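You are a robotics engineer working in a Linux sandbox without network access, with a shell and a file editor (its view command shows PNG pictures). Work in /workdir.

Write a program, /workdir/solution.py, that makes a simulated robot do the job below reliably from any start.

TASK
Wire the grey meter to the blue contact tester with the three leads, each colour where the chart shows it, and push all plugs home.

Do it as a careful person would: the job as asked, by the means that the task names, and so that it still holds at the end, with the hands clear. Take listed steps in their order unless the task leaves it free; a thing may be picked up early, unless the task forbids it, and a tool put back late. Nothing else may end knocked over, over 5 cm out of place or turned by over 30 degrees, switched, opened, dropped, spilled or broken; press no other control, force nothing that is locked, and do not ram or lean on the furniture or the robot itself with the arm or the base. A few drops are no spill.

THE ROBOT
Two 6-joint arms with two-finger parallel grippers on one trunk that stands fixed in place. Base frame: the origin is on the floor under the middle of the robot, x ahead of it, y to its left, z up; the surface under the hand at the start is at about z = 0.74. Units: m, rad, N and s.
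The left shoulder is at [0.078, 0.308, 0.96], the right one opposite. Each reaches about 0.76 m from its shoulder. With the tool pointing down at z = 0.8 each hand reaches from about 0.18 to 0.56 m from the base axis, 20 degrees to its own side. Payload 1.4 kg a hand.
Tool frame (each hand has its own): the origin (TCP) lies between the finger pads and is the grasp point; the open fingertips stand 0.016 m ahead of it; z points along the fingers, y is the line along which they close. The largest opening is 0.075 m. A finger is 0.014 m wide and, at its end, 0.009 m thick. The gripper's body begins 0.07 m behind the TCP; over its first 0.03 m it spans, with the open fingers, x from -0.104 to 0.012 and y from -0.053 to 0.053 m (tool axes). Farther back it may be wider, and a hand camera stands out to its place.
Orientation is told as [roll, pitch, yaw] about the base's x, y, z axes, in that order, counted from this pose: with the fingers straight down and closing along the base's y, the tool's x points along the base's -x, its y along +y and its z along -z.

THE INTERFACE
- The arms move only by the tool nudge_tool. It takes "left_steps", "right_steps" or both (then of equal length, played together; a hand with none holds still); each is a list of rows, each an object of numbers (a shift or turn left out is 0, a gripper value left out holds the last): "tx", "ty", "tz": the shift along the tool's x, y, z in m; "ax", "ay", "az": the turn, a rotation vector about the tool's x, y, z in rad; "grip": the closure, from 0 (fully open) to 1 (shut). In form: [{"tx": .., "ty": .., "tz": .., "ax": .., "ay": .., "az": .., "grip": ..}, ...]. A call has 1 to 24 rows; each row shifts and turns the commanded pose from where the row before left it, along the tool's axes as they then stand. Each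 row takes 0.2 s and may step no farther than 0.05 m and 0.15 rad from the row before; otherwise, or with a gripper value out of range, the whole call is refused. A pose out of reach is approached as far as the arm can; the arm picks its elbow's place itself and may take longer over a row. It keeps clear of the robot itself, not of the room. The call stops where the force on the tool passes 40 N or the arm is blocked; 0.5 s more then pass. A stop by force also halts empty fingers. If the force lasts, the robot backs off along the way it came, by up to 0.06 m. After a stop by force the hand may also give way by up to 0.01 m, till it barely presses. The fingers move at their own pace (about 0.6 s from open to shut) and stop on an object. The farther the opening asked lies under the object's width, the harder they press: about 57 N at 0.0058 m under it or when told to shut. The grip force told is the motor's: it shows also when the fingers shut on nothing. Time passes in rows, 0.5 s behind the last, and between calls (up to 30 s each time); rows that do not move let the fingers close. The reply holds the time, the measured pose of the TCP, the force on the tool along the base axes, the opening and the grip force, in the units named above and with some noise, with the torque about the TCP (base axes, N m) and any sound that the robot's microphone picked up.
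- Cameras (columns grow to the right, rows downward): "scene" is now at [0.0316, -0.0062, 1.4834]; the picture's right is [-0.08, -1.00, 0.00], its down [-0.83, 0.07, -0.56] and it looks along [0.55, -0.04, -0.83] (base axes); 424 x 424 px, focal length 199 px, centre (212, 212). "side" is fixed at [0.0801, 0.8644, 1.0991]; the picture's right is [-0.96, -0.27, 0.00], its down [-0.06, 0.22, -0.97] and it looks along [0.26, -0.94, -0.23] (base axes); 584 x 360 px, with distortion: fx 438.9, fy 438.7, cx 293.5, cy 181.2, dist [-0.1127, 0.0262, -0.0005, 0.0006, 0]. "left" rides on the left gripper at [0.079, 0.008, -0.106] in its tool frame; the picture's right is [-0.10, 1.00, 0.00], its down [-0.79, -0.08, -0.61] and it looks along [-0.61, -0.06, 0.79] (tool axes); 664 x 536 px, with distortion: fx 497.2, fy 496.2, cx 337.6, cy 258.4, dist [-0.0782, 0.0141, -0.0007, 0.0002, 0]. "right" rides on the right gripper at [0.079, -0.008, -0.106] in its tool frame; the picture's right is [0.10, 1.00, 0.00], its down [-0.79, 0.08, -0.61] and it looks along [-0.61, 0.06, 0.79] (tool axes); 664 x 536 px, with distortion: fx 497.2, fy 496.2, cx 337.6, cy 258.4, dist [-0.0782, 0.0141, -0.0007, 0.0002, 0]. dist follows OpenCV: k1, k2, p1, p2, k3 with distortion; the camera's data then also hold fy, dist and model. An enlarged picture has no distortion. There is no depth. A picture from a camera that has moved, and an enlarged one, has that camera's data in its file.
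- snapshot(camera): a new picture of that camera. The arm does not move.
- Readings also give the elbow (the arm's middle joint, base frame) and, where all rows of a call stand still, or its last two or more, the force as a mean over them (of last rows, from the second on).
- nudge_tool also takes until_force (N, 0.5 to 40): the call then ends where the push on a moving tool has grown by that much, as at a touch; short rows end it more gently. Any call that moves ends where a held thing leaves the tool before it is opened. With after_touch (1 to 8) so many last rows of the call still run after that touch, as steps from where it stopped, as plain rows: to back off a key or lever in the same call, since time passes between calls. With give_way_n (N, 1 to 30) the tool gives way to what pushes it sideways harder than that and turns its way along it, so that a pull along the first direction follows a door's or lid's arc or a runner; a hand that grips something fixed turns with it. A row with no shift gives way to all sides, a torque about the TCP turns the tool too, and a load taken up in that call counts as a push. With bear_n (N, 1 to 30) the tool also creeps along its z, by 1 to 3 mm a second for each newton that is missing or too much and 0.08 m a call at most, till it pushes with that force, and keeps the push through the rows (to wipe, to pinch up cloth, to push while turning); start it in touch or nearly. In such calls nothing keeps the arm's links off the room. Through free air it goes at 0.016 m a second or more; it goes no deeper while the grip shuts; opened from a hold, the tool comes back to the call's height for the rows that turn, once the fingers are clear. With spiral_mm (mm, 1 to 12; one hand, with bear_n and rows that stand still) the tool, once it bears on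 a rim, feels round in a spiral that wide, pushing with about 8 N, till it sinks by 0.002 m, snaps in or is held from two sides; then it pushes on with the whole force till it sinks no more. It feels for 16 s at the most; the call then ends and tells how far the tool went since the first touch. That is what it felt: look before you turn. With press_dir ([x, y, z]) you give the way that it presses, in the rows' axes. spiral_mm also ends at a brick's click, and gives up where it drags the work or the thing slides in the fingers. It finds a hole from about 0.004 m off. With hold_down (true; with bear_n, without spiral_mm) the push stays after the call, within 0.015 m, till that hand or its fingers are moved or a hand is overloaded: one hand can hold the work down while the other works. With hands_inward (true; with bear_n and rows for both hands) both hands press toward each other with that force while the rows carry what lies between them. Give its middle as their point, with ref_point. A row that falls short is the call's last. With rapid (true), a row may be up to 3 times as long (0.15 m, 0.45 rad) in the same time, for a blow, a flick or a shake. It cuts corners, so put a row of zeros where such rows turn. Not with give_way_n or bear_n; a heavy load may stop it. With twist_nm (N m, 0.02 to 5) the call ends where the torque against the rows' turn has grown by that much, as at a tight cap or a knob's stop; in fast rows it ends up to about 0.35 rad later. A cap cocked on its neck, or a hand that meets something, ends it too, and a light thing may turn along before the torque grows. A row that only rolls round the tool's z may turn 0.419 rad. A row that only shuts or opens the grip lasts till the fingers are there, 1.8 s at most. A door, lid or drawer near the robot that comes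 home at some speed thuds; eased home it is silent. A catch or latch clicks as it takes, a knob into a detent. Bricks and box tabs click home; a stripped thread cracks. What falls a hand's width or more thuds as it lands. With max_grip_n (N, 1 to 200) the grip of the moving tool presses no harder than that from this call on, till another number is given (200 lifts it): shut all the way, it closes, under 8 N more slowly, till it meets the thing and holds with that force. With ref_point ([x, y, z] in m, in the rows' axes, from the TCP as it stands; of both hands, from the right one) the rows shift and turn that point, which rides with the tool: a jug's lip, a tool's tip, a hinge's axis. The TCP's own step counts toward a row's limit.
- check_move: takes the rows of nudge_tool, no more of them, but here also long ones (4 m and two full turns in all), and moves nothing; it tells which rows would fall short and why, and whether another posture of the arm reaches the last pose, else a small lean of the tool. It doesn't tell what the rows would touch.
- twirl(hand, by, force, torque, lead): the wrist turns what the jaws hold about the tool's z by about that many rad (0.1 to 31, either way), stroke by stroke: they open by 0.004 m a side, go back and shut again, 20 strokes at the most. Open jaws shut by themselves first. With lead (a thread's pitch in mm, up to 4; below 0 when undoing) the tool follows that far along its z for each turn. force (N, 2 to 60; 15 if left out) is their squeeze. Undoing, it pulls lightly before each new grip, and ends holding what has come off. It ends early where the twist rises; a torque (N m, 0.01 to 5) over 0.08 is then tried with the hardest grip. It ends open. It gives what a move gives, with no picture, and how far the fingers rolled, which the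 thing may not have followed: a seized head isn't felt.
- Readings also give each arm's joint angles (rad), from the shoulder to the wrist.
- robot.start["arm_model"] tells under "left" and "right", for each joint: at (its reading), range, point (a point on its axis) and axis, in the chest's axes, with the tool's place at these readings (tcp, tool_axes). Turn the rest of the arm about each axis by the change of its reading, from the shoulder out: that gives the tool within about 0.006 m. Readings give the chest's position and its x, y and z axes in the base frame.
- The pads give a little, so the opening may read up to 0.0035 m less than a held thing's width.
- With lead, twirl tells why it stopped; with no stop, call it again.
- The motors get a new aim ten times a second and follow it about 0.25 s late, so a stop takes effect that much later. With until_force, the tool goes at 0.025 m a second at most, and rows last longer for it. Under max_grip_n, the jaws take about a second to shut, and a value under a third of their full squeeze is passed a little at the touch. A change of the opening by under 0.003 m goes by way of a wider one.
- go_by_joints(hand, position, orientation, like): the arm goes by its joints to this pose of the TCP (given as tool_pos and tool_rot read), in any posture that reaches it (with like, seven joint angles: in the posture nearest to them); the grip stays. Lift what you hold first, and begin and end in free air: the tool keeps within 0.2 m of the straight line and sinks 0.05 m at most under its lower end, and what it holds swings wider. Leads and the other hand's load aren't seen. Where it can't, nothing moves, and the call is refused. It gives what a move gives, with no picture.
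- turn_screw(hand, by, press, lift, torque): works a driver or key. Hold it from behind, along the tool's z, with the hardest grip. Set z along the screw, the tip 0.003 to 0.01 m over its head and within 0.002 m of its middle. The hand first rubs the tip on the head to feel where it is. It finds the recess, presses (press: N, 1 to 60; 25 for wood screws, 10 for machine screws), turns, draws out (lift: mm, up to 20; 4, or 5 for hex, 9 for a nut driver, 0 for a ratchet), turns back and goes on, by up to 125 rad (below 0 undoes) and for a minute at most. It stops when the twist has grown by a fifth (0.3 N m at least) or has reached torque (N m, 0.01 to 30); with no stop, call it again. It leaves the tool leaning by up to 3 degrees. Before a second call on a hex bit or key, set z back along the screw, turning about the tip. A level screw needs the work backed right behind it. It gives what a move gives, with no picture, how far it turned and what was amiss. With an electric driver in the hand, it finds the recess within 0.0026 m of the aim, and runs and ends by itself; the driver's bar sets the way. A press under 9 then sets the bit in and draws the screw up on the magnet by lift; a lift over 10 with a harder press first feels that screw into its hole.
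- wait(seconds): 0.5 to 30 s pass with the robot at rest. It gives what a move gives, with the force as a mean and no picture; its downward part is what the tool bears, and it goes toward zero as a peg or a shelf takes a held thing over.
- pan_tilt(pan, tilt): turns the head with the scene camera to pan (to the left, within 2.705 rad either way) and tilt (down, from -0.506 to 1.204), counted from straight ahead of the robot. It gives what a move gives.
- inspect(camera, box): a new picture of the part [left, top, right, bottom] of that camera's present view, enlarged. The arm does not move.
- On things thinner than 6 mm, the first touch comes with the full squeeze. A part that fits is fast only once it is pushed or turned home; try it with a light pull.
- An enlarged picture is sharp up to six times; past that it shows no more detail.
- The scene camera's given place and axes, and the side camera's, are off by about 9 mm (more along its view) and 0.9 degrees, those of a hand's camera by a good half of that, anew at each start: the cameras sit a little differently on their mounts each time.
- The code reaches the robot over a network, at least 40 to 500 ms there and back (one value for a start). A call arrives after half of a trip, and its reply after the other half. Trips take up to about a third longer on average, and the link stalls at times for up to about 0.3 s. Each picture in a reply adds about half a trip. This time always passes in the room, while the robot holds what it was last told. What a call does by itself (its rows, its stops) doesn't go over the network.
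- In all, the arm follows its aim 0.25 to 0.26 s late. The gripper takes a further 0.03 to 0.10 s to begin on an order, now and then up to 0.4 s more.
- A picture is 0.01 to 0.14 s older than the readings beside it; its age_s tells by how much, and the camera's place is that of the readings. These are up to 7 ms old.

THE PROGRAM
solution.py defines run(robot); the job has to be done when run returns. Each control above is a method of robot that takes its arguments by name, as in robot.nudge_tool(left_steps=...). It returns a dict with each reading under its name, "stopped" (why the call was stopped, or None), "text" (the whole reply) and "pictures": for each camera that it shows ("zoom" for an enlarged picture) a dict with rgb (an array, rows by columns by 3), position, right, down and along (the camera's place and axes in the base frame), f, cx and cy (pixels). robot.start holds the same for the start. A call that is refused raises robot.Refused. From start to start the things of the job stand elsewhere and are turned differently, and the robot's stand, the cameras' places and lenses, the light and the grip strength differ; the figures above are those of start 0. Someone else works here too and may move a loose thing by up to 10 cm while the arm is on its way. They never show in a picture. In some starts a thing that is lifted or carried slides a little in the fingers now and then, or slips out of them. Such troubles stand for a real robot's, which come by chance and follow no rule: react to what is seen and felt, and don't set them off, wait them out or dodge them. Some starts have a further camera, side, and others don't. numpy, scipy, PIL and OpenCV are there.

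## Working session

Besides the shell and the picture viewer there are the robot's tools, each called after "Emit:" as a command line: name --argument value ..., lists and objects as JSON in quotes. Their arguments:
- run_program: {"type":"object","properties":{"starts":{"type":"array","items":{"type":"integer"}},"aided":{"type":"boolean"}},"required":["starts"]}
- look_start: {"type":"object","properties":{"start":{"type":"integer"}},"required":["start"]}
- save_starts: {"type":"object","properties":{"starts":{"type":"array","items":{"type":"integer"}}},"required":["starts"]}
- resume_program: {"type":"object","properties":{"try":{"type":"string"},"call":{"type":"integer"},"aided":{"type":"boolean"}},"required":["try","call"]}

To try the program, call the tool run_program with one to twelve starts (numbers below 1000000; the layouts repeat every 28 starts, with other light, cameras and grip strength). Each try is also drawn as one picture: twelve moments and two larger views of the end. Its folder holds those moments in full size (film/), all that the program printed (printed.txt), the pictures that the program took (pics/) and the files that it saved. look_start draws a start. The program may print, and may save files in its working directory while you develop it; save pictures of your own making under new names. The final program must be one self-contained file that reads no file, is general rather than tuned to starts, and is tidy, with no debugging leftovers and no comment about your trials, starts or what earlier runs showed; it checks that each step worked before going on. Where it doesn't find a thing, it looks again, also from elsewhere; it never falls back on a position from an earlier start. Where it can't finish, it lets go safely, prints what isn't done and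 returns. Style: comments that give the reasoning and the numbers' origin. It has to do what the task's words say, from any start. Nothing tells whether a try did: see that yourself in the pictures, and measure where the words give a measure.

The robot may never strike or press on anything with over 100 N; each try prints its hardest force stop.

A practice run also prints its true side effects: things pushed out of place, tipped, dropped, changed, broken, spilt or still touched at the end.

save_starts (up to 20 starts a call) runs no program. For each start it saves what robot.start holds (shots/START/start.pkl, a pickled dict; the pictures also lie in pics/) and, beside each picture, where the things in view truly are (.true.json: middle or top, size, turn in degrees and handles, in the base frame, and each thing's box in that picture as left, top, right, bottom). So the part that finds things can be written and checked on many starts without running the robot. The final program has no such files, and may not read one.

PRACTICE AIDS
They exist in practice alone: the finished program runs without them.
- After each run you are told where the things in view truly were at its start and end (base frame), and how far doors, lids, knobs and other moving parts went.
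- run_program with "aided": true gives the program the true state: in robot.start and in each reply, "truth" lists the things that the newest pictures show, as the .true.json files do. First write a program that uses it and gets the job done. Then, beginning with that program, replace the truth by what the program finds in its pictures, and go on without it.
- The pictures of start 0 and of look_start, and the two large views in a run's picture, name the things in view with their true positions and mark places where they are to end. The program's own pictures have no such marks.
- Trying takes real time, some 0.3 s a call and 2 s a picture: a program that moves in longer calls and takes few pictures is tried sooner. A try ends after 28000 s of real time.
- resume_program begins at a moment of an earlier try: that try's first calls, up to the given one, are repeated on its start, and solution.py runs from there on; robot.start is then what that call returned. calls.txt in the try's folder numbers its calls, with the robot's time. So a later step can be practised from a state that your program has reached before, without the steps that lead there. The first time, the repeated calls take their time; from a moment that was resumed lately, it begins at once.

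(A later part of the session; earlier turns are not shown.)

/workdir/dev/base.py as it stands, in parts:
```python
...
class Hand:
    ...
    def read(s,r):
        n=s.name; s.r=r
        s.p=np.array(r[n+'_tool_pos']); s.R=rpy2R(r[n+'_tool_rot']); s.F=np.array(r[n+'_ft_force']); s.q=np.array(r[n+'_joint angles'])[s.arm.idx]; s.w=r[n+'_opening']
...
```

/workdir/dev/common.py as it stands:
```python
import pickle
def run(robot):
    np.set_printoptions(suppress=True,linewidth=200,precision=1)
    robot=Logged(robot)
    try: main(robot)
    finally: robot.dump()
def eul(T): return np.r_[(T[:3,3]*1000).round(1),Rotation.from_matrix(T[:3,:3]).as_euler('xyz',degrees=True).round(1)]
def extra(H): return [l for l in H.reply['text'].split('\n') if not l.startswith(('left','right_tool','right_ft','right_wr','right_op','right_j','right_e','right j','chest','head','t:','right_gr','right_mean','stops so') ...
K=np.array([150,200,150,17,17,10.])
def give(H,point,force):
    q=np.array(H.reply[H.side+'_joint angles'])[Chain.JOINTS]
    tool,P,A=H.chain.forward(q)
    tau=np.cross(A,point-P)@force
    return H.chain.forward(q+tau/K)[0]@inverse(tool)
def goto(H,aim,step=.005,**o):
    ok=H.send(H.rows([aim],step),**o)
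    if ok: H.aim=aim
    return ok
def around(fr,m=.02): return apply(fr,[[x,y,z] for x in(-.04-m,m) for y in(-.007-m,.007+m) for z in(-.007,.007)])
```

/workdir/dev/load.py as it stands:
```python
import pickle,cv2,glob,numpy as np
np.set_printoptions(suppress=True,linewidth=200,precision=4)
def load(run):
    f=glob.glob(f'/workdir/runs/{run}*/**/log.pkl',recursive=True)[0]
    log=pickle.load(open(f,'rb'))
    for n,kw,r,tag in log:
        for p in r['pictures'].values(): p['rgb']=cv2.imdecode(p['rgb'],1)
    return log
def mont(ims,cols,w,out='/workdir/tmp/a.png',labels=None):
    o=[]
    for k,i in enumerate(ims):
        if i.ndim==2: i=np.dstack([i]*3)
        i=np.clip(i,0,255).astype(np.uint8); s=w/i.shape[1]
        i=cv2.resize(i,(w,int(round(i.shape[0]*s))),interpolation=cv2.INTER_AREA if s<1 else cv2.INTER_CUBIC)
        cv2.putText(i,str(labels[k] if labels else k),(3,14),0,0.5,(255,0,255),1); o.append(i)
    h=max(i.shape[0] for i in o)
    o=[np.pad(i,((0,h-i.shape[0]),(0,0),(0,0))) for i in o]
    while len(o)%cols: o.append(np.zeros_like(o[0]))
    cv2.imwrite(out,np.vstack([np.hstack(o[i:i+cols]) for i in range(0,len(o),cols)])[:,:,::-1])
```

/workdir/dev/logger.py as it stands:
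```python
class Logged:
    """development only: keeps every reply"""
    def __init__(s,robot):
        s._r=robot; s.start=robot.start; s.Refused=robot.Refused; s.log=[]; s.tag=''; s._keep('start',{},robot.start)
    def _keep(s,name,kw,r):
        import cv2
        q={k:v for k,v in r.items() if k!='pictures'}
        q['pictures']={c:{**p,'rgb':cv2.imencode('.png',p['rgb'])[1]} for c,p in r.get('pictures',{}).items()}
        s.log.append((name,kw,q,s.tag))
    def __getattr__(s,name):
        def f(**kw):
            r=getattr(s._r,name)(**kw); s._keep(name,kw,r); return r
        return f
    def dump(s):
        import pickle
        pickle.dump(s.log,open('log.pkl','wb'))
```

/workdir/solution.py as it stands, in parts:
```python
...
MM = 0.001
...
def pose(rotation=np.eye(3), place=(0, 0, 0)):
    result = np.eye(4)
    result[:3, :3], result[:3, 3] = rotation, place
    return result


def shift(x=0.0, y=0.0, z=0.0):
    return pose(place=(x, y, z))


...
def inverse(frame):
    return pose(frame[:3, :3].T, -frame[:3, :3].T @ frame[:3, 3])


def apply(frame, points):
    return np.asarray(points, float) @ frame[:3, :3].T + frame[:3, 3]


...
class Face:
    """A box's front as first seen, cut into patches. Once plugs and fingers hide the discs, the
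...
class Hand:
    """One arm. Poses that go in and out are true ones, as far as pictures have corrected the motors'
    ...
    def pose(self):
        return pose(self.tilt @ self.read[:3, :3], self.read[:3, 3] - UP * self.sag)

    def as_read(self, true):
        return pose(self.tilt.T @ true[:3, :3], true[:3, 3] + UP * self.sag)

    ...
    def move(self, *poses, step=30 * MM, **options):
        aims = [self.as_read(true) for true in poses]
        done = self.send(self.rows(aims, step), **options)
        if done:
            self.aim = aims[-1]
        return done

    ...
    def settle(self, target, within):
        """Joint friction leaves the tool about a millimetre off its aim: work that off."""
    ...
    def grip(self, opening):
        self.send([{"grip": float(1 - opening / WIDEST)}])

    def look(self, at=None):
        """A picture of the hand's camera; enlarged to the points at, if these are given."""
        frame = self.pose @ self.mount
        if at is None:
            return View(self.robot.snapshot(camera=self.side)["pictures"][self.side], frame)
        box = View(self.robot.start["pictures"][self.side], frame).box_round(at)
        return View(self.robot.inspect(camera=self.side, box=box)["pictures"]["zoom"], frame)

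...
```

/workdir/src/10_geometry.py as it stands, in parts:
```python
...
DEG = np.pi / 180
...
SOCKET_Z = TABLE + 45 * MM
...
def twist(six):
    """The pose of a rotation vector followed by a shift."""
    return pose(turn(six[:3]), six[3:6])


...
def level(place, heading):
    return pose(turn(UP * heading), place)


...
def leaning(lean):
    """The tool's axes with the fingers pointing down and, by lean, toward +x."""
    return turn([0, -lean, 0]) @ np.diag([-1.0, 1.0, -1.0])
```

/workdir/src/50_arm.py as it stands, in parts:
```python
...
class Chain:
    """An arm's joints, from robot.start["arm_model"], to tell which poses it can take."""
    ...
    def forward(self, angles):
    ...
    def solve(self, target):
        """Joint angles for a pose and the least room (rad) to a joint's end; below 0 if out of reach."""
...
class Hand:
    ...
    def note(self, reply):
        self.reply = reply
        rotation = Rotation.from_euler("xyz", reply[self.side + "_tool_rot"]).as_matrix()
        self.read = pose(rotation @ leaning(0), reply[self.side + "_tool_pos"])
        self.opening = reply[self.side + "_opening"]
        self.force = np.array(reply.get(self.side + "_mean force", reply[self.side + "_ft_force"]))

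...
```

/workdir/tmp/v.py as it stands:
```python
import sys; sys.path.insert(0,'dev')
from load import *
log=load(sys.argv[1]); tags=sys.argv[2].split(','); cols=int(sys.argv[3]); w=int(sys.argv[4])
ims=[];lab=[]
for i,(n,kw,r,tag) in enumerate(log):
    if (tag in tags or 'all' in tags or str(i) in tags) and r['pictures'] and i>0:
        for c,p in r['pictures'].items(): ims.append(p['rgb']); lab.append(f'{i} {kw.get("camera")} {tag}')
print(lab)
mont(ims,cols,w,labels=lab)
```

View /workdir/tmp/a.png

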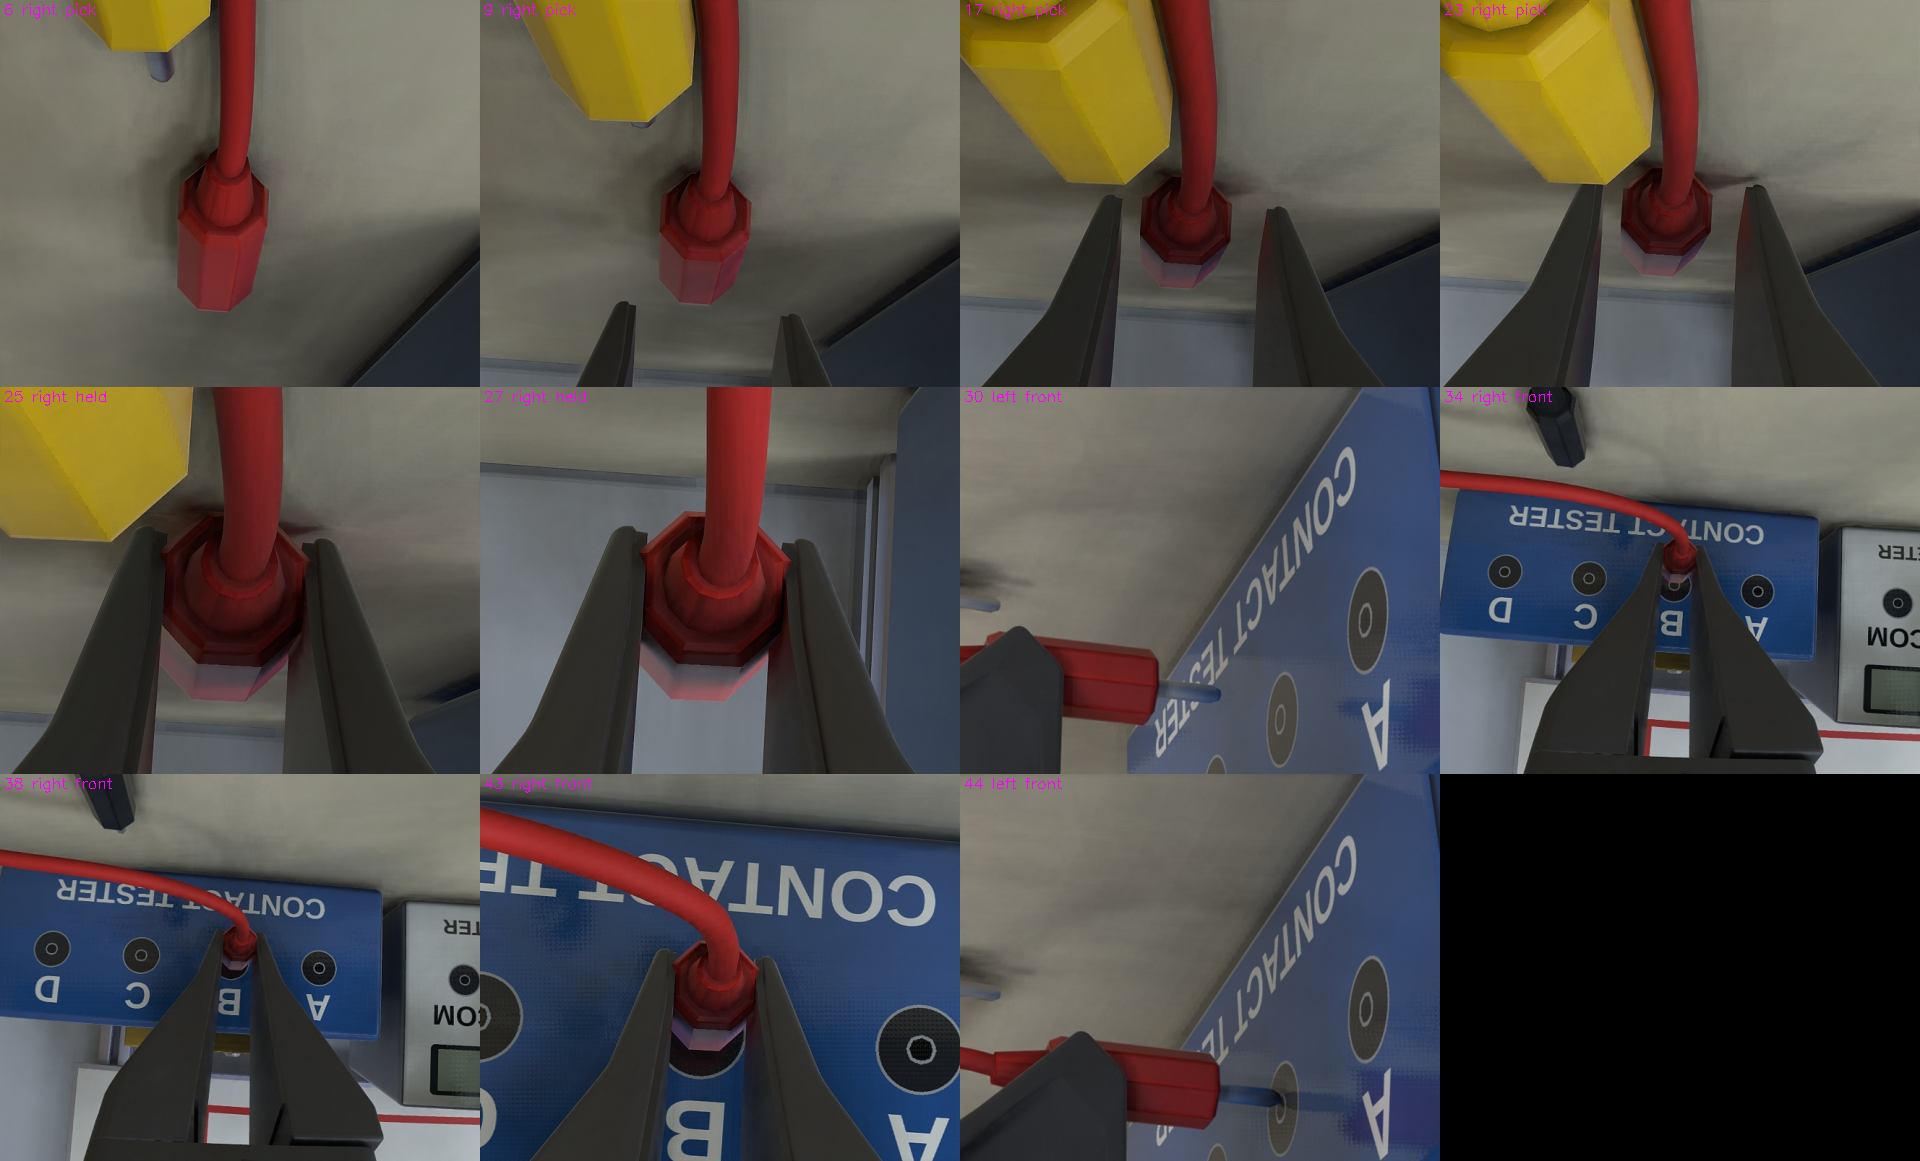

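```bash
cd /workdir; tail -3 runs/008*/calls.txt | cut -c1-200; cat > dev/e6.py <<'EOF'
def restore(robot):
    S=pickle.load(open('/workdir/runs/008_start0/state.pkl','rb'))
    st=pickle.load(open('/workdir/shots/0/start.pkl','rb'))
    now=robot.start; robot.start={**now,'arm_model':now.get('arm_model',st['arm_model']),'pictures':st['pictures']}
    L=Hand(robot,'left'); H=Hand(robot,'right'); H.__dict__.update(S['H']); L.__dict__.update(S['L'])
    face=Face.__new__(Face); face.__dict__.update(S['face'])
    return L,H,face,S['box'],S['sock'],S['held']
def main(robot):
    L,H,face,box,sock,held=restore(robot); G=inverse(held); S=box@sock
    win=apply(box@sock,[[-.07,0,-.025],[.02,0,.025]])
    def show(tag):
        print(tag,eul(inverse(S)@H.pose@held),'F',H.force,'w %.1f'%(H.opening*1000),extra(H))
    show('start'); robot.tag='push'
    rest=H.aim[:3,3]-H.read[:3,3]
    for back in(.016,.014):
        H.settle(S@shift(-back)@G,.5*MM); show('near')
    for F in (1,2,3,4,6,8,10,12,14,16,18,20,22,25):
        for k in range(2):
            depth=(inverse(S)@H.pose@held)[0,3]
            target=H.as_read(S@shift(depth+.001)@G)
            goto(H,give(H,(target@held)[:3,3],S[:3,0]*F)@target,step=.003)
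        show('F%d'%F)
        if F in(4,10,18): L.look(win)
    L.look(win); H.look(around(H.pose@held,.02))
    for F in (10,0,-3,-6):
        depth=(inverse(S)@H.pose@held)[0,3]
        target=H.as_read(S@shift(depth)@G)
        goto(H,give(H,(target@held)[:3,3],S[:3,0]*F)@target,step=.003); show('F%d'%F)
    goto(H,H.as_read(S@shift(depth)@G)); H.grip(22*MM); show('open')
    H.move(S@shift(-.02,0,.03)@G,step=.01); L.look(win); H.look(around(S,.02))
EOF
cat src/[1-5]*.py dev/logger.py dev/common.py dev/e6.py > solution.py
```

```text
42 38.1 s nudge_tool
43 38.2 s inspect
44 38.3 s inspect
```

Emit:
resume_program --try "008_start0" --call 44 --aided true

```text
start 0: the program ran to its end; ended at 97 s after 54 calls; force stops 1, the hardest at 40 N; side effects: none; picture: runs/009_start0/film.png
truly, at the start (base frame, m): black test lead middle [0.375, 0.013, 0.743]; black plug middle [0.485, 0.2, 0.747], turned -101.0 degrees; black plug middle [0.411, -0.2, 0.747], turned -99.0 degrees; yellow test lead middle [0.283, -0.105, 0.743]; yellow plug middle [0.355, 0.152, 0.747], turned -86.0 degrees; yellow plug middle [0.417, -0.341, 0.747], turned -83.0 degrees; red test lead middle [0.356, -0.04, 0.743]; red plug middle [0.488, 0.261, 0.747], turned -88.0 degrees; red plug middle [0.493, -0.329, 0.747], turned -90.0 degrees; blue contact tester middle [0.552, -0.187, 0.789], turned -93.0 degrees; grey meter middle [0.562, 0.036, 0.798], turned -85.0 degrees
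truly, at the end (base frame, m): black test lead middle [0.375, 0.013, 0.743]; black plug middle [0.485, 0.2, 0.747], turned -101.0 degrees; black plug middle [0.41, -0.2, 0.747], turned -99.0 degrees; yellow test lead middle [0.283, -0.105, 0.743]; yellow plug middle [0.355, 0.152, 0.747], turned -85.0 degrees; yellow plug middle [0.417, -0.341, 0.747], turned -83.0 degrees; red test lead middle [0.376, -0.012, 0.748]; red plug middle [0.488, 0.261, 0.747], turned -87.0 degrees; red plug middle [0.501, -0.152, 0.787], turned -98.0 degrees; blue contact tester middle [0.576, -0.186, 0.789], turned -99.0 degrees; grey meter middle [0.562, 0.036, 0.798], turned -85.0 degrees
start [-18.2   0.4  -0.6  -0.1   0.1  -0. ] F [-0.7  0.2  0. ] w 12.0 ['4.35 times; it has an f, cx and cy of its own']
near [-16.   -0.   -0.1  -0.1  -0.1  -0.1] F [-1.6  0.   2.2] w 12.0 []
near [-14.9  -0.7  -1.   -0.9   0.9  -0.1] F [-10.1  -1.5   8.7] w 12.0 []
F1 [-15.   -1.   -0.3  -0.5   0.5  -0.1] F [-2.1  1.6  2.4] w 12.0 []
F2 [-14.8  -0.7  -0.4  -0.1   0.4  -0.1] F [-6.7 -0.6  3.6] w 12.0 []
F3 [-14.5  -0.6   0.   -0.4   0.6  -0.2] F [-7.3 -1.4  2. ] w 12.0 []
F4 [-11.2  -0.7   1.5  -0.    0.4  -0.2] F [-5.  -0.3  0.7] w 12.0 []
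F6 [-6.8 -0.6  1.6  0.1  0.2 -0.5] F [-7.5 -1.1  0.9] w 12.0 []
F8 [-3.7 -0.7  2.4 -0.1  0.7 -0.4] F [-9.9 -0.9  0.9] w 12.0 []
F10 [ 0.3 -1.6  2.2 -0.3  1.1 -0.4] F [-19.5  -0.1   6.8] w 12.0 []
F12 [ 0.8 -1.2  2.6 -0.7  1.4 -0.1] F [-20.   -1.1   7. ] w 12.0 []
F14 [ 1.5 -2.1  1.9 -0.7  1.6 -0.1] F [-25.2   0.6  11.4] w 12.0 []
F16 [ 2.2 -2.4  2.5 -0.4  2.1  0.1] F [-28.    0.2   9.5] w 12.0 []
F18 [ 2.7 -2.6  2.3 -0.5  2.3  0.1] F [-28.8   1.2  10.8] w 12.0 []
F20 [ 3.6 -2.4  1.9 -0.7  2.5  0. ] F [-30.4   0.4  12.8] w 12.0 []
F22 [ 3.9 -2.4  1.6 -0.7  2.8  0. ] F [-30.9   2.1  12.6] w 12.0 []
F25 [26.5  4.4 16.8  2.8 -4.2 -0.6] F [-14.5   1.2  -7.2] w 12.1 []
F10 [28.2  5.8  6.3  2.4  0.  -0.1] F [-19.8   3.2   6.3] w 12.0 []
F0 [26.3  5.9  1.4  1.4  0.1  0.3] F [-12.6   1.5  10.3] w 12.0 []
F-3 [25.4  6.2  0.9  1.6 -0.3  0.5] F [-7.3  1.9  9.4] w 12.0 []
F-6 [24.7  6.5  0.6  2.  -0.8  0.3] F [-2.8  2.2  8.7] w 12.0 []
open [29.6  3.4  2.6  1.1 -1.4 -0.3] F [-3.3  1.1  2.3] w 22.2 []
```

```bash
cd /workdir; python3 tmp/v.py 009 push 3 600; python3 - <<'EOF'
import sys; sys.path.insert(0,'dev')
from load import *
log=load('009')
for i,(n,kw,r,tag) in enumerate(log):
    ex=[l for l in r['text'].split('\n') if not l.startswith(('left','right_tool','right_ft','right_wr','right_op','right_j','right_e','right j','chest','head','t:','right_gr','right_mean','stops so'))]
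    if ex and n=='nudge_tool': print(i,ex,r['stopped'],[k for k in r if 'sound' in k or 'heard' in k])
EOF
```

```text
['20 left push', '27 left push', '36 left push', '44 left push', '45 right push', '53 left push', '54 right push']
25 ['heard: snap'] None ['heard']
41 ['stopped in row 2 (right hand): the force on the tool passed its limit at 40 N (the readings are from after the stop); the commanded pose is now the measured one'] stopped in row 2 (right hand): the force on the tool passed its limit at 40 N (the readings are from after the stop); the commanded pose is now the measured one []
```

View /workdir/tmp/a.png

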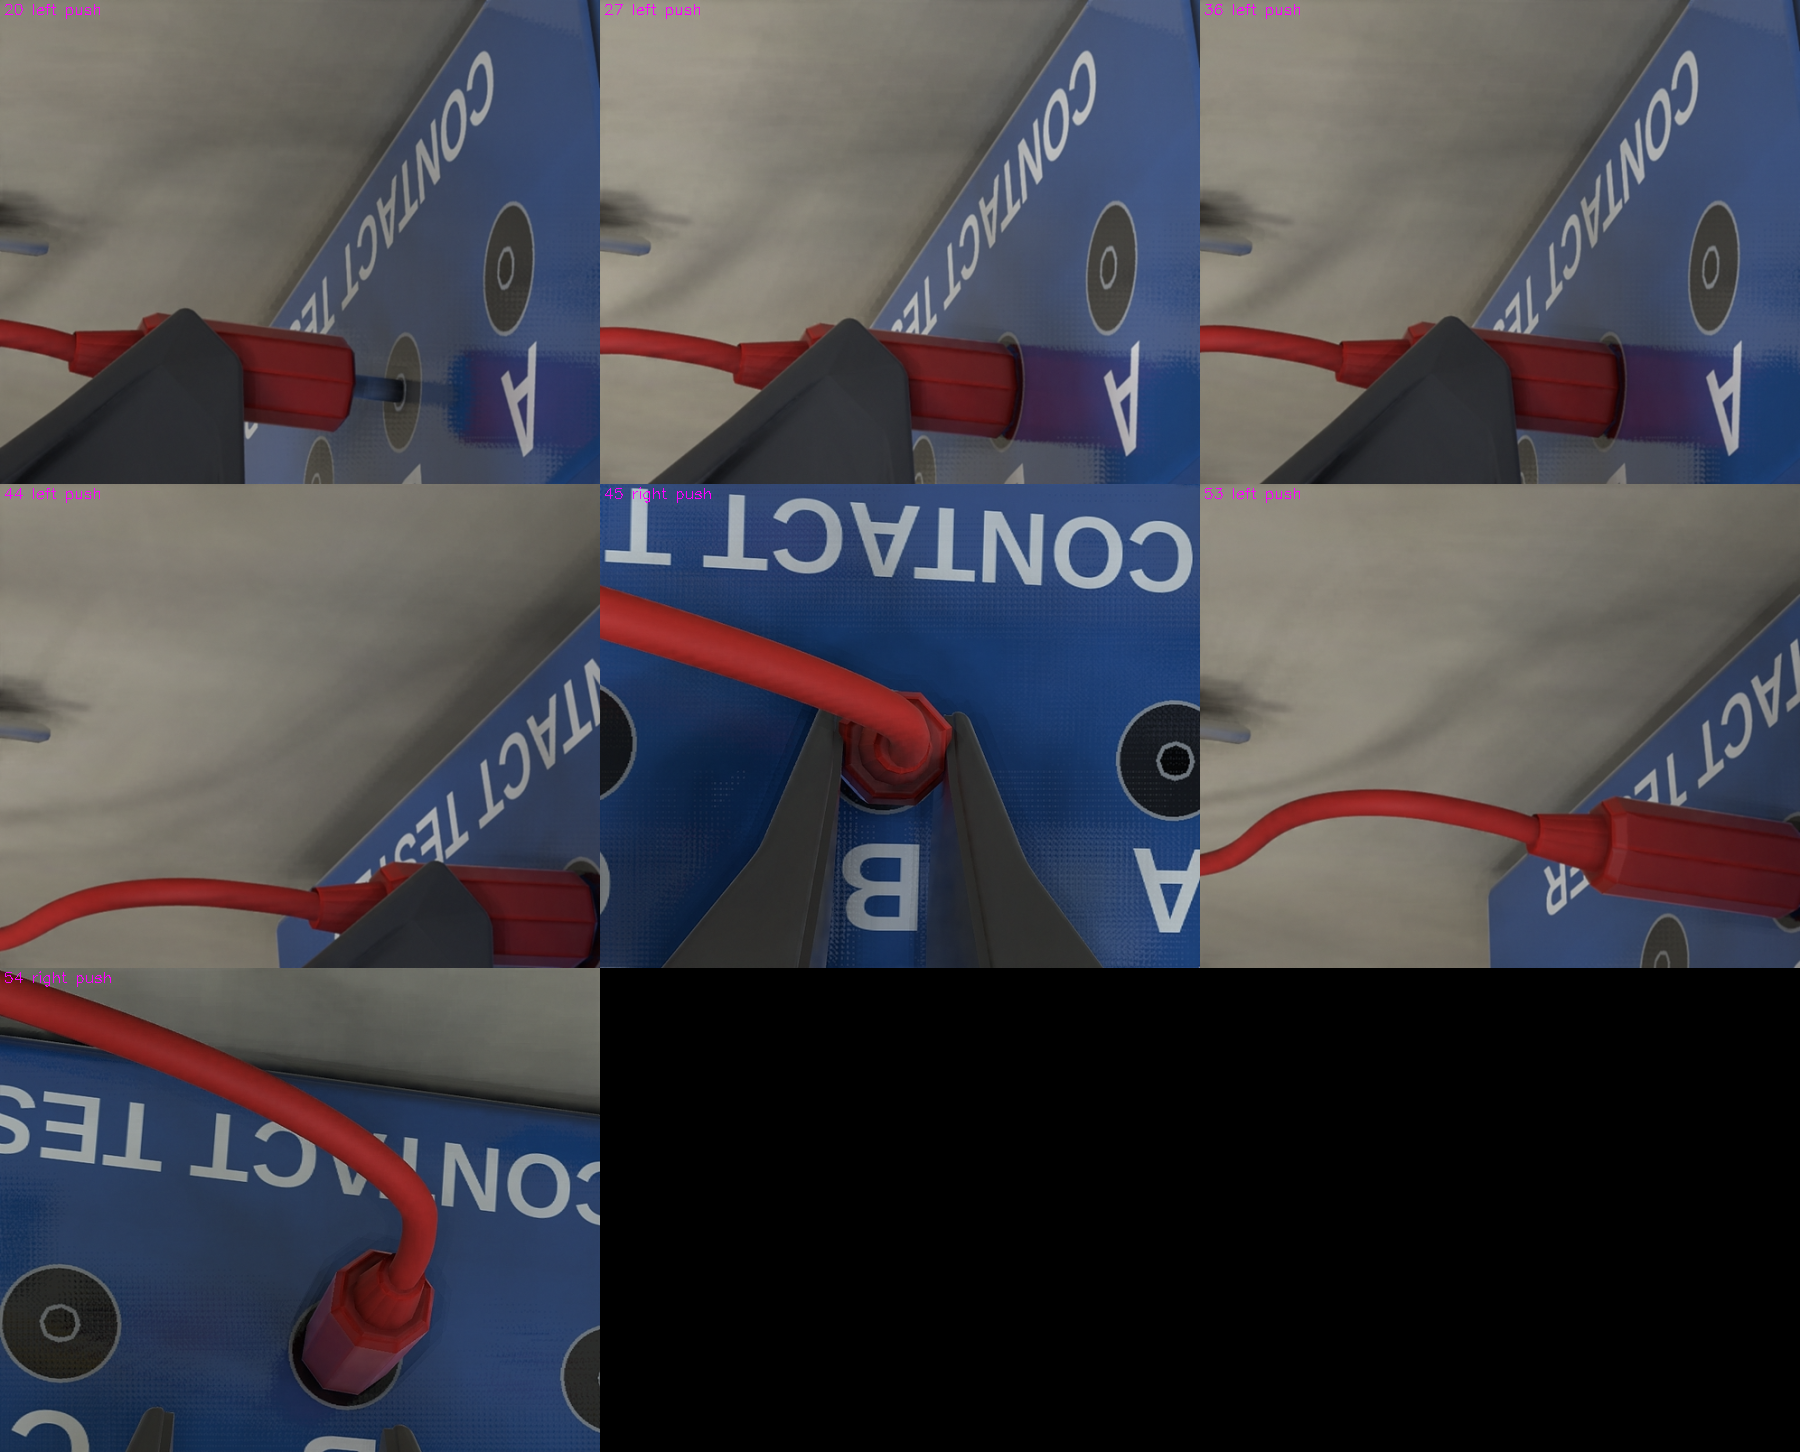

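```bash
cd /workdir; cat > tmp/k2.py <<'EOF'
import sys,json,time,pickle; sys.path.insert(0,'dev')
from load import *
for f in ['10_geometry','20_view','30_boxes','40_plugs','50_arm']: exec(open(f'src/{f}.py').read())
log=load('009'); st=pickle.load(open('shots/0/start.pkl','rb'))
class R: start=st
H=Hand(R,'right'); aim=pickle.load(open('runs/008_start0/state.pkl','rb'))['H']['aim']
np.set_printoptions(precision=2)
for i,(n,kw,r,tag) in enumerate(log[:41]):
    if n!='nudge_tool' or 'right_steps' not in kw: continue
    for row in kw['right_steps']: aim=aim@twist([row.get(k,0) for k in('ax','ay','az','tx','ty','tz')])
    H.note(r)
    qa,_=H.chain.solve(aim); q,_=H.chain.solve(H.read); T,P,A=H.chain.forward(q)
    J=np.r_[np.cross(A,T[:3,3]-P).T,A.T]; tau=J.T@np.r_[H.force,r['right_wrist_torque']]
    print(i,r['t'],len(kw['right_steps']),((q-qa)*1000).round(0),tau.round(2),H.force,r['right_wrist_torque'],H.read[:3,3]*1000)
EOF
python3 tmp/k2.py
```

```text
1 38.6 1 [ 3. -4.  3.  3.  3.  2.] [-0.13  0.64  0.67  0.31  0.02 -0.06] [-0.5 -0.6 -1.4] [-0.01, -0.02, 0.03] [ 442.2 -156.4  796.7]
2 39.4 1 [ 2. -4.  3. -1.  5.  2.] [ 0.26 -0.01  0.49  0.22 -0.06  0.04] [-2.   0.   0.6] [0.03, -0.06, -0.03] [ 444.1 -156.6  797.2]
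3 40.1 1 [ 1. -5.  1.  5.  6.  3.] [ 0.38  0.27  0.7   0.34 -0.16  0.04] [-2.1  0.2  0. ] [0.05, 0.0, 0.0] [ 443.8 -156.8  796.8]
4 40.9 1 [ 1. -4.  1.  3.  4.  2.] [ 0.22 -0.64 -0.06 -0.02  0.04 -0.02] [-1.6  0.   2.2] [-0.04, -0.05, -0.01] [ 443.6 -156.3  796.3]
5 41.7 1 [ 2. -4.  4.  2.  4.  2.] [ 0.31 -0.27  0.5   0.22 -0.02 -0.01] [-2.7 -0.2  1.5] [0.0, -0.11, 0.0] [ 444.  -156.8  796.5]
6 42.4 1 [ 3. -5.  6.  5.  7.  2.] [ 0.13 -0.62  0.95  0.44  0.19 -0.07] [-4.9 -1.4  3.3] [-0.03, -0.19, -0.03] [ 444.3 -157.2  796.4]
7 43.2 1 [ 4. -7.  7.  8.  7.  0.] [ 0.48 -0.96  1.29  0.64  0.13 -0.09] [-7.2 -1.4  5. ] [-0.03, -0.21, -0.01] [ 444.3 -156.8  796.3]
8 43.9 1 [ 3. -9.  8. 12.  6. -1.] [ 0.77 -0.79  1.11  0.53 -0.01  0.  ] [-6.6 -0.3  4.1] [-0.02, -0.22, -0.06] [ 444.5 -157.2  796.5]
9 44.7 1 [  3. -11.   7.  20.   6.  -0.] [ 1.19 -1.81  0.68  0.38 -0.07 -0.01] [-8.   0.2  7.2] [-0.04, -0.22, -0.03] [ 444.6 -157.2  796.4]
10 45.4 1 [  3. -10.   3.  29.   7.  -0.] [ 0.72 -2.31  0.79  0.42  0.2  -0.08] [-9.1 -1.5  8.9] [-0.01, -0.34, -0.01] [ 444.8 -156.9  796. ]
11 46.2 1 [  3. -10.   5.  27.   7.  -0.] [ 0.82 -2.05  1.24  0.66  0.16 -0.05] [-10.1  -1.5   8.7] [-0.01, -0.3, -0.05] [ 444.8 -156.9  796. ]
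12 47.2 2 [ 2. -1. -1. 26.  1. -1.] [ 1.19 -1.13 -0.07 -0.   -0.29  0.06] [-3.8  1.7  3.9] [-0.02, -0.07, -0.01] [ 444.6 -157.3  796.5]
13 47.9 1 [ 2. -1. -3. 29.  0. -1.] [ 0.89 -0.81 -0.26 -0.13 -0.2   0.06] [-2.1  1.6  2.4] [-0.04, -0.1, -0.03] [ 444.6 -157.3  796.4]
14 48.9 2 [ 0. -1.  1. 35. -8.  2.] [ 1.16 -1.39  0.27  0.16 -0.19 -0.02] [-5.5  0.9  5.2] [-0.05, -0.15, 0.03] [ 445.  -157.3  796.5]
15 49.6 1 [ 2. -1.  3. 35. -8.  2.] [ 0.7  -0.49  1.42  0.71 -0.02 -0.05] [-6.7 -0.6  3.6] [-0.04, -0.15, -0.03] [ 444.8 -157.1  796.3]
16 50.6 2 [  3.   0.  -2.  58. -10.   3.] [ 1.11 -0.31  1.44  0.73 -0.25  0.05] [-6.8  0.5  3. ] [0.01, -0.11, -0.05] [ 445.2 -157.1  796.8]
17 51.4 1 [ 4. -1. -1. 59. -8.  3.] [ 0.46  0.34  2.28  1.16 -0.02 -0.04] [-7.3 -1.4  2. ] [0.01, -0.06, -0.05] [ 445.1 -156.9  796.8]
18 52.3 2 [  0.  -2.  -1.  66. -19.   0.] [ 0.5   0.99  1.15  0.63 -0.24 -0.03] [-1.8  0.6 -1.6] [-0.05, 0.14, 0.01] [ 446.9 -157.1  798.1]
19 53.1 1 [  1.  -2.   0.  67. -17.   2.] [ 0.58  0.51  1.7   0.89 -0.17 -0.01] [-5.  -0.3  0.7] [0.01, 0.04, -0.02] [ 448.4 -157.2  798.2]
21 54.6 4 [  3.   2.   1.  87. -21.   6.] [ 0.98  0.97  1.33  0.71 -0.41  0.01] [-3.   1.4 -1.3] [-0.04, 0.11, 0.0] [ 451.7 -157.1  798.7]
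22 55.6 2 [  6.  -1.  10.  82. -18.   8.] [ 0.61  0.82  2.66  1.37 -0.19 -0.01] [-7.5 -1.1  0.9] [0.07, 0.04, -0.03] [ 452.8 -157.2  798.2]
23 57.0 4 [  4.  -2.   9. 117. -29.   3.] [ 1.39  0.76  3.38  1.78 -0.39 -0.07] [-10.8  -0.4   2.2] [0.0, 0.03, 0.02] [ 454.5 -158.1  799. ]
24 57.7 1 [  6.  -3.   5. 127. -29.   5.] [ 1.09  1.3   3.63  1.95 -0.32 -0.15] [-9.9 -0.9  0.9] [-0.06, 0.14, 0.04] [ 455.9 -157.5  799.3]
25 59.1 4 [  4.   1.   9. 140. -40.   2.] [ 1.8   1.58  4.72  2.43 -0.53  0.02] [-13.8  -0.2   1.1] [0.03, 0.01, -0.08] [ 459.3 -158.2  799.4]
26 60.0 2 [  8.  -3.   7. 161. -36.   3.] [ 2.67 -0.01  5.    2.67 -0.57 -0.06] [-19.5  -0.1   6.8] [-0.04, -0.16, -0.05] [ 459.9 -158.6  799.3]
28 61.5 4 [ 11.  -4.   9. 195. -42.  -1.] [ 2.06  0.72  5.27  2.8  -0.45 -0.11] [-18.   -1.2   4.7] [-0.01, -0.1, -0.01] [ 460.4 -158.3  799.9]
29 62.2 1 [ 11.  -5.   7. 202. -44.  -0.] [ 2.37  0.05  5.28  2.86 -0.48 -0.1 ] [-20.   -1.1   7. ] [0.0, -0.13, -0.02] [ 460.5 -158.3  799.9]
30 63.4 3 [ 12.  -4.  11. 226. -50.  -4.] [ 3.26 -0.53  5.59  3.05 -0.71 -0.09] [-23.3  -0.1   9.3] [-0.01, -0.21, 0.01] [ 461.  -159.   799.8]
31 64.2 1 [ 10.  -4.  12. 227. -54.  -4.] [ 3.74 -1.08  5.63  3.16 -0.84 -0.01] [-25.2   0.6  11.4] [0.0, -0.14, -0.05] [ 461.2 -159.3  799.3]
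32 65.3 3 [  9.  -5.  11. 263. -69.  -3.] [ 3.8   0.27  6.56  3.6  -0.98 -0.05] [-25.1   0.7   8. ] [-0.02, -0.13, -0.01] [ 461.9 -159.5  800.4]
33 66.1 1 [  7.  -8.  14. 266. -74.  -3.] [ 4.02  0.11  7.26  4.01 -1.02 -0.09] [-28.    0.2   9.5] [-0.01, -0.14, 0.01] [ 462.  -159.7  800.2]
34 67.2 3 [  9.  -6.  16. 296. -83.  -4.] [ 4.99 -0.24  7.13  4.01 -1.35  0.02] [-29.3   2.3  10.6] [-0.03, -0.1, -0.04] [ 462.5 -159.9  800.2]
35 68.0 1 [  9.  -8.  19. 296. -82.  -2.] [ 4.54 -0.29  7.1   4.01 -1.18 -0.08] [-28.8   1.2  10.8] [-0.04, -0.07, 0.02] [ 462.5 -159.9  800.1]
37 69.3 3 [ 11.  -3.  15. 329. -88.  -2.] [ 4.67 -0.61  7.52  4.35 -1.16 -0.08] [-31.1   0.8  12.6] [-0.05, -0.02, -0.02] [ 463.5 -159.7  799.9]
38 70.0 1 [ 13.  -5.  19. 328. -87.  -2.] [ 4.44 -0.76  7.28  4.23 -1.07 -0.13] [-30.4   0.4  12.8] [-0.06, -0.02, 0.01] [ 463.4 -159.7  799.9]
39 71.2 3 [ 13.  -2.  17. 363. -98.  -3.] [ 5.54 -1.19  6.67  4.01 -1.5   0.04] [-30.4   3.3  13.6] [-0.07, 0.07, -0.06] [ 463.9 -159.6  799.9]
40 71.9 1 [ 14.  -5.  20. 363. -96.  -1.] [ 5.13 -0.57  7.4   4.38 -1.36 -0.04] [-30.9   2.1  12.6] [-0.09, 0.13, -0.05] [ 463.8 -159.7  799.8]
```

```bash
cd /workdir; cat tmp/reach.py; python3 - <<'EOF'
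import json,pickle
for s in range(28):
    st=pickle.load(open(f'/workdir/shots/{s}/start.pkl','rb'))
    import glob
    names={}
    for f in glob.glob(f'/workdir/shots/{s}/pics/*.true.json'):
        d=json.load(open(f))
        for t in (d if isinstance(d,list) else d.get('things',d)):
            names[(t['name'],tuple(t['centre']))]=1
    print(s,st['head pan, tilt'],list(st['pictures']),len([n for n in names if 'plug' in n[0]]),len([n for n in names if 'meter' in n[0] or 'tester' in n[0]]),st['left_tool_pos'],st['right_tool_pos'])
EOF
```

```text
import sys; sys.path.insert(0,'dev')
from kin import *
import pickle,json
for s in range(28):
    d=pickle.load(open(f'shots/{s}/start.pkl','rb'))
    th={}
    for c in ['scene','side','left','right']:
        for x in json.load(open(f'shots/{s}/pics/000_{c}.true.json'))['things']:
            if 'lead' not in x['name']: th[(x['name'],tuple(np.round(x['centre'],2)))]=x
    arms={h:Arm(d,h) for h in ['left','right']}
    def test(p,head):
        o=''
        for h,a in arms.items():
            o+=h[0].upper()+':'
            for lean in [0,20,30,40]:
                q,e,m=a.ik(np.array(p),toolR(head,np.radians(lean)))
                o+='-' if e>1e-3 else str(min(9,int(m*20)))
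            o+=' '
        return o
    line=f'{s:2d} '
    for k,x in sorted(th.items()):
        head=np.radians(x['yaw']+90); f=np.array([np.cos(head),np.sin(head),0]); l=np.array([-f[1],f[0],0])
        if 'plug' in x['name']:
            o=test(x['centre'],head)
            if not any(all(ch not in '-01' for ch in w[3:5]) for w in o.split()): line+=f"\n      {x['name']} {x['centre']} {o}"
        else:
            for u in [0.0675,-0.0675]:
                p=np.array(x['centre'])-f*0.085+l*u; p[2]=0.785
                line+=x['name'][0]+' '+test(p,head)+'| '
    print(line)
0 [-0.08, 0.983] ['scene', 'right', 'left', 'side'] 6 2 [0.2904, 0.4167, 1.0142] [0.3188, -0.2327, 1.0171]
1 [-0.726, 1.134] ['scene', 'right', 'left', 'side'] 6 2 [0.3069, 0.2991, 1.0172] [0.2517, -0.3038, 1.017]
2 [0.049, 1.176] ['scene', 'right', 'left', 'side'] 6 2 [0.2771, 0.4377, 1.0161] [0.2941, -0.1581, 1.0172]
3 [-0.222, 1.112] ['scene', 'right', 'left', 'side'] 6 2 [0.3073, 0.2992, 1.0178] [0.3242, -0.225, 1.017]
4 [-0.269, 1.052] ['scene', 'right', 'left', 'side'] 6 2 [0.3095, 0.2993, 1.0168] [0.3054, -0.2505, 1.0172]
5 [-0.035, 0.86] ['scene', 'right', 'left', 'side'] 5 1 [0.2789, 0.4365, 1.0169] [0.2931, -0.1602, 1.0172]
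6 [-0.175, 1.068] ['scene', 'right', 'left', 'side'] 5 2 [0.2791, 0.433, 1.0155] [0.2981, -0.1502, 1.0174]
7 [-0.218, 0.991] ['scene', 'right', 'left', 'side'] 6 2 [0.3079, 0.2996, 1.0172] [0.2929, -0.2644, 1.0171]
8 [0.504, 0.892] ['scene', 'right', 'left', 'side'] 6 2 [0.2505, 0.306, 1.0167] [0.3013, -0.2442, 0.8841]
9 [-0.122, 1.084] ['scene', 'right', 'left', 'side'] 6 2 [0.2703, 0.0453, 1.0172] [0.3187, -0.2323, 1.0172]
10 [-0.187, 1.105] ['scene', 'right', 'left', 'side'] 6 2 [0.3092, 0.2991, 1.0169] [0.2972, -0.2599, 1.0172]
11 [-0.152, 1.059] ['scene', 'right', 'left', 'side'] 6 2 [0.2691, 0.0438, 1.0175] [0.3174, -0.2345, 1.0173]
12 [-0.253, 1.045] ['scene', 'right', 'left', 'side'] 6 2 [0.3094, 0.3003, 1.0178] [0.28, -0.1822, 1.0172]
13 [-0.023, 1.044] ['scene', 'right', 'left', 'side'] 6 2 [0.265, 0.0666, 1.0173] [0.2923, -0.1611, 1.0174]
14 [0.0, 1.019] ['scene', 'right', 'left', 'side'] 6 2 [0.2635, 0.0753, 1.0172] [0.2897, -0.1652, 1.0172]
15 [-0.117, 1.101] ['scene', 'right', 'left', 'side'] 6 2 [0.2698, 0.0473, 1.0174] [0.3081, -0.2473, 1.0171]
16 [-0.595, 0.911] ['scene', 'right', 'left', 'side'] 6 1 [0.3073, 0.2991, 1.0173] [0.1574, -0.5462, 1.0172]
17 [-0.157, 0.906] ['scene', 'right', 'left', 'side'] 6 2 [0.3077, 0.3001, 1.0172] [0.2874, -0.2706, 1.0172]
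18 [-0.36, 1.052] ['scene', 'right', 'left', 'side'] 6 2 [0.3081, 0.2991, 1.0174] [0.3035, -0.3688, 1.0173]
19 [-0.131, 1.065] ['scene', 'right', 'left', 'side'] 6 2 [0.3097, 0.3001, 1.0171] [0.2882, -0.2696, 1.017]
20 [-0.771, 0.859] ['scene', 'right', 'left', 'side'] 5 2 [0.3074, 0.3005, 1.0173] [0.2965, -0.3197, 1.0171]
21 [-0.086, 1.08] ['scene', 'right', 'left', 'side'] 6 2 [0.2672, 0.0545, 1.0175] [0.2798, -0.1819, 1.0172]
22 [-0.178, 1.122] ['scene', 'right', 'left', 'side'] 5 2 [0.2957, 0.403, 1.0143] [0.312, -0.2418, 1.0173]
23 [-0.01, 1.052] ['scene', 'right', 'left', 'side'] 6 2 [0.2616, 0.0797, 1.0172] [0.2769, -0.1864, 1.0172]
24 [-0.675, 0.913] ['scene', 'right', 'left', 'side'] 6 2 [0.3058, 0.3006, 1.0173] [0.2973, -0.3558, 1.0168]
25 [-0.15, 1.148] ['scene', 'right', 'left', 'side'] 6 1 [0.2809, 0.4319, 1.016] [0.3201, -0.2313, 1.0171]
26 [-0.136, 1.051] ['scene', 'right', 'left', 'side'] 5 1 [0.2833, 0.4291, 1.0152] [0.2899, -0.1653, 1.0172]
27 [-0.101, 1.087] ['scene', 'right', 'left', 'side'] 6 2 [0.2767, 0.4396, 1.0166] [0.3008, -0.1461, 1.0172]
```

```bash
cd /workdir; cat > tmp/reach2.py <<'EOF'
import sys; sys.path.insert(0,'dev')
import pickle,json
for f in ['10_geometry','20_view','30_boxes','40_plugs','50_arm']: exec(open(f'src/{f}.py').read())
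def things(s):
    th={}
    for c in ['scene','side','left','right']:
        for x in json.load(open(f'shots/{s}/pics/000_{c}.true.json'))['things']:
            if 'lead' not in x['name']: th[(x['name'],tuple(np.round(x['centre'],2)))]=x
    return [x for k,x in sorted(th.items())]
def G(lean): return pose(leaning(lean*DEG),[-.034,0,.009])
for s in range(28):
    d=pickle.load(open(f'shots/{s}/start.pkl','rb'))
    arms={h:Chain(d,h) for h in ['left','right']}
    def test(fr,leans=(30,35,40,45,50),backs=(0,)):
        o=''
        for h,a in arms.items():
            o+=h[0].upper()+':'
            for lean in leans:
                m=min(a.solve(fr@shift(-b)@G(lean))[1] for b in backs)
                o+='-' if m<0 else str(min(9,int(m*20)))
            o+=' '
        return o
    line=f'{s:2d} '; rest=''
    for x in things(s):
        fr=level(x['centre'],(x['yaw']+90)*DEG)
        if 'plug' in x['name']:
            o=test(fr@shift(.0135))
            if not any(w[5] not in '-01' for w in o.split()):
                rest+=f"\n      {x['name']} {x['centre']} {x['yaw']+90} {o}"
                for off in(-40,-25,-12,12,25,40):
                    oo=test(fr@shift(-.006)@level([0,0,0],off*DEG)@shift(.02),leans=(30,45))
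                    rest+=f' [{off}] {oo}'
        else:
            fr=fr@shift(-.065); fr[2,3]=SOCKET_Z
            for u in [0.0675,-0.0675]:
                line+=x['name'][0]+' '+test(fr@shift(y=u),backs=(0,.03))+'| '
    print(line+rest)
EOF
time python3 tmp/reach2.py
```

```text
 0 b L:99999 R:99999 | b L:----- R:99998 | g L:99999 R:99999 | g L:99999 R:99999 | 
 1 b L:----- R:99998 | b L:----- R:97542 | g L:----- R:99999 | g L:----- R:99999 | 
      yellow plug [0.684, -0.173, 0.747] -51.0 L:----- R:-----  [-40] L:-- R:--  [-25] L:-- R:--  [-12] L:-- R:--  [12] L:-- R:--  [25] L:-- R:-9  [40] L:-- R:-9 
 2 b L:99999 R:99999 | b L:----- R:99999 | g L:99999 R:--999 | g L:99999 R:99999 | 
 3 b L:99999 R:99999 | b L:----- R:99987 | g L:99999 R:99999 | g L:99999 R:99999 | 
      yellow plug [0.333, -0.338, 0.747] -9.0 L:----- R:5320-  [-40] L:-- R:85  [-25] L:-- R:62  [-12] L:-- R:51  [12] L:-- R:51  [25] L:-- R:62  [40] L:-- R:74 
 4 b L:----- R:99999 | b L:----- R:99999 | g L:99999 R:99999 | g L:79999 R:99999 | 
 5 b L:99999 R:99999 | b L:----9 R:99999 | 
 6 b L:99999 R:99999 | b L:----- R:99999 | g L:99999 R:---99 | g L:99999 R:99999 | 
 7 b L:-9999 R:99999 | b L:----- R:99997 | g L:99999 R:99999 | g L:99999 R:99999 | 
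 8 b L:99999 R:----- | b L:99999 R:----- | g L:76432 R:----- | g L:99999 R:----- | 
      black plug [0.679, 0.16, 0.747] 59.0 L:----- R:-----  [-40] L:-9 R:--  [-25] L:-9 R:--  [-12] L:-- R:--  [12] L:-- R:--  [25] L:-- R:--  [40] L:-- R:-- 
      red plug [0.21, 0.538, 0.747] 43.0 L:64310 R:-----  [-40] L:99 R:--  [-25] L:85 R:--  [-12] L:73 R:--  [12] L:61 R:--  [25] L:61 R:--  [40] L:73 R:-- 
      yellow plug [0.699, 0.109, 0.747] 53.0 L:----- R:-----  [-40] L:-8 R:--  [-25] L:-- R:--  [-12] L:-- R:--  [12] L:-- R:--  [25] L:-- R:--  [40] L:-- R:-- 
 9 b L:99999 R:99999 | b L:----- R:99997 | g L:99999 R:99999 | g L:99999 R:99999 | 
10 b L:----- R:99999 | b L:----- R:99999 | g L:99999 R:99999 | g L:89999 R:99999 | 
11 b L:99999 R:99999 | b L:----- R:99999 | g L:99999 R:-5999 | g L:99999 R:99999 | 
12 b L:--999 R:99999 | b L:----- R:99999 | g L:99999 R:99999 | g L:99999 R:99999 | 
13 b L:99999 R:99999 | b L:----- R:99999 | g L:99999 R:99999 | g L:99999 R:99999 | 
14 b L:99999 R:99999 | b L:----- R:99999 | g L:99999 R:--999 | g L:99999 R:99999 | 
15 b L:99999 R:99999 | b L:----- R:99986 | g L:99999 R:99999 | g L:99999 R:99999 | 
16 b L:----- R:99875 | b L:----- R:76421 | 
      red plug [0.169, -0.549, 0.747] -52.0 L:----- R:54210  [-40] L:-- R:62  [-25] L:-- R:50  [-12] L:-- R:50  [12] L:-- R:62  [25] L:-- R:74  [40] L:-- R:98 
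      yellow plug [0.191, -0.523, 0.747] -49.0 L:----- R:421--  [-40] L:-- R:51  [-25] L:-- R:40  [-12] L:-- R:4-  [12] L:-- R:51  [25] L:-- R:63  [40] L:-- R:86 
17 b L:79999 R:99999 | b L:----- R:99997 | g L:99999 R:99999 | g L:99999 R:99999 | 
18 b L:----- R:99998 | b L:----- R:99999 | g L:99999 R:99999 | g L:-9999 R:99999 | 
19 b L:79999 R:99999 | b L:----- R:99999 | g L:99999 R:99999 | g L:99999 R:99999 | 
20 b L:----- R:98764 | b L:----- R:5320- | g L:----- R:99999 | g L:----- R:99999 | 
      black plug [0.184, -0.464, 0.747] -45.0 L:----- R:0----  [-40] L:-- R:1-  [-25] L:-- R:0-  [-12] L:-- R:0-  [12] L:-- R:0-  [25] L:-- R:2-  [40] L:-- R:32 
      red plug [0.722, -0.23, 0.747] -52.0 L:----- R:-----  [-40] L:-- R:--  [-25] L:-- R:--  [-12] L:-- R:--  [12] L:-- R:--  [25] L:-- R:-5  [40] L:-- R:-9 
      yellow plug [0.252, -0.444, 0.747] -31.0 L:----- R:21---  [-40] L:-- R:41  [-25] L:-- R:3-  [-12] L:-- R:2-  [12] L:-- R:3-  [25] L:-- R:40  [40] L:-- R:64 
21 b L:99999 R:99999 | b L:----- R:99998 | g L:99999 R:99999 | g L:99999 R:99999 | 
22 b L:99999 R:99999 | b L:----- R:99997 | g L:99999 R:99999 | g L:99999 R:99999 | 
23 b L:99999 R:99999 | b L:----- R:99999 | g L:99999 R:---79 | g L:99999 R:99999 | 
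24 b L:----- R:98764 | b L:----- R:65310 | g L:----- R:99999 | g L:----- R:99998 | 
      black plug [0.271, -0.455, 0.747] -57.0 L:----- R:53210  [-40] L:-- R:99  [-25] L:-- R:75  [-12] L:-- R:62  [12] L:-- R:40  [25] L:-- R:4-  [40] L:-- R:50 
      yellow plug [0.179, -0.523, 0.747] -42.0 L:----- R:4310-  [-40] L:-- R:40  [-25] L:-- R:3-  [-12] L:-- R:4-  [12] L:-- R:52  [25] L:-- R:64  [40] L:-- R:88 
25 b L:99999 R:99999 | b L:----- R:99999 | 
26 b L:99999 R:99999 | b L:----- R:99999 | 
27 b L:99999 R:99999 | b L:----- R:99999 | g L:99999 R:-9999 | g L:99999 R:99999 | 
real	0m49.532s
user	0m49.109s
sys	0m0.468s
```

```bash
cd /workdir; python3 -c "
import sys; sys.path.insert(0,'dev')
from load import *
import cv2
ims=[];lab=[]
for s in (20,24,16,8):
  for c in ('scene','side'):
    i=cv2.imread(f'shots/{s}/pics/000_{c}.png')[:,:,::-1]
    ims.append(i); lab.append(f'{s} {c}')
o=[0,2,1,3,4,6,5,7]
mont([ims[k] for k in o[:4]],2,900,labels=[lab[k] for k in o[:4]])
"
```

```text
(no output)
```

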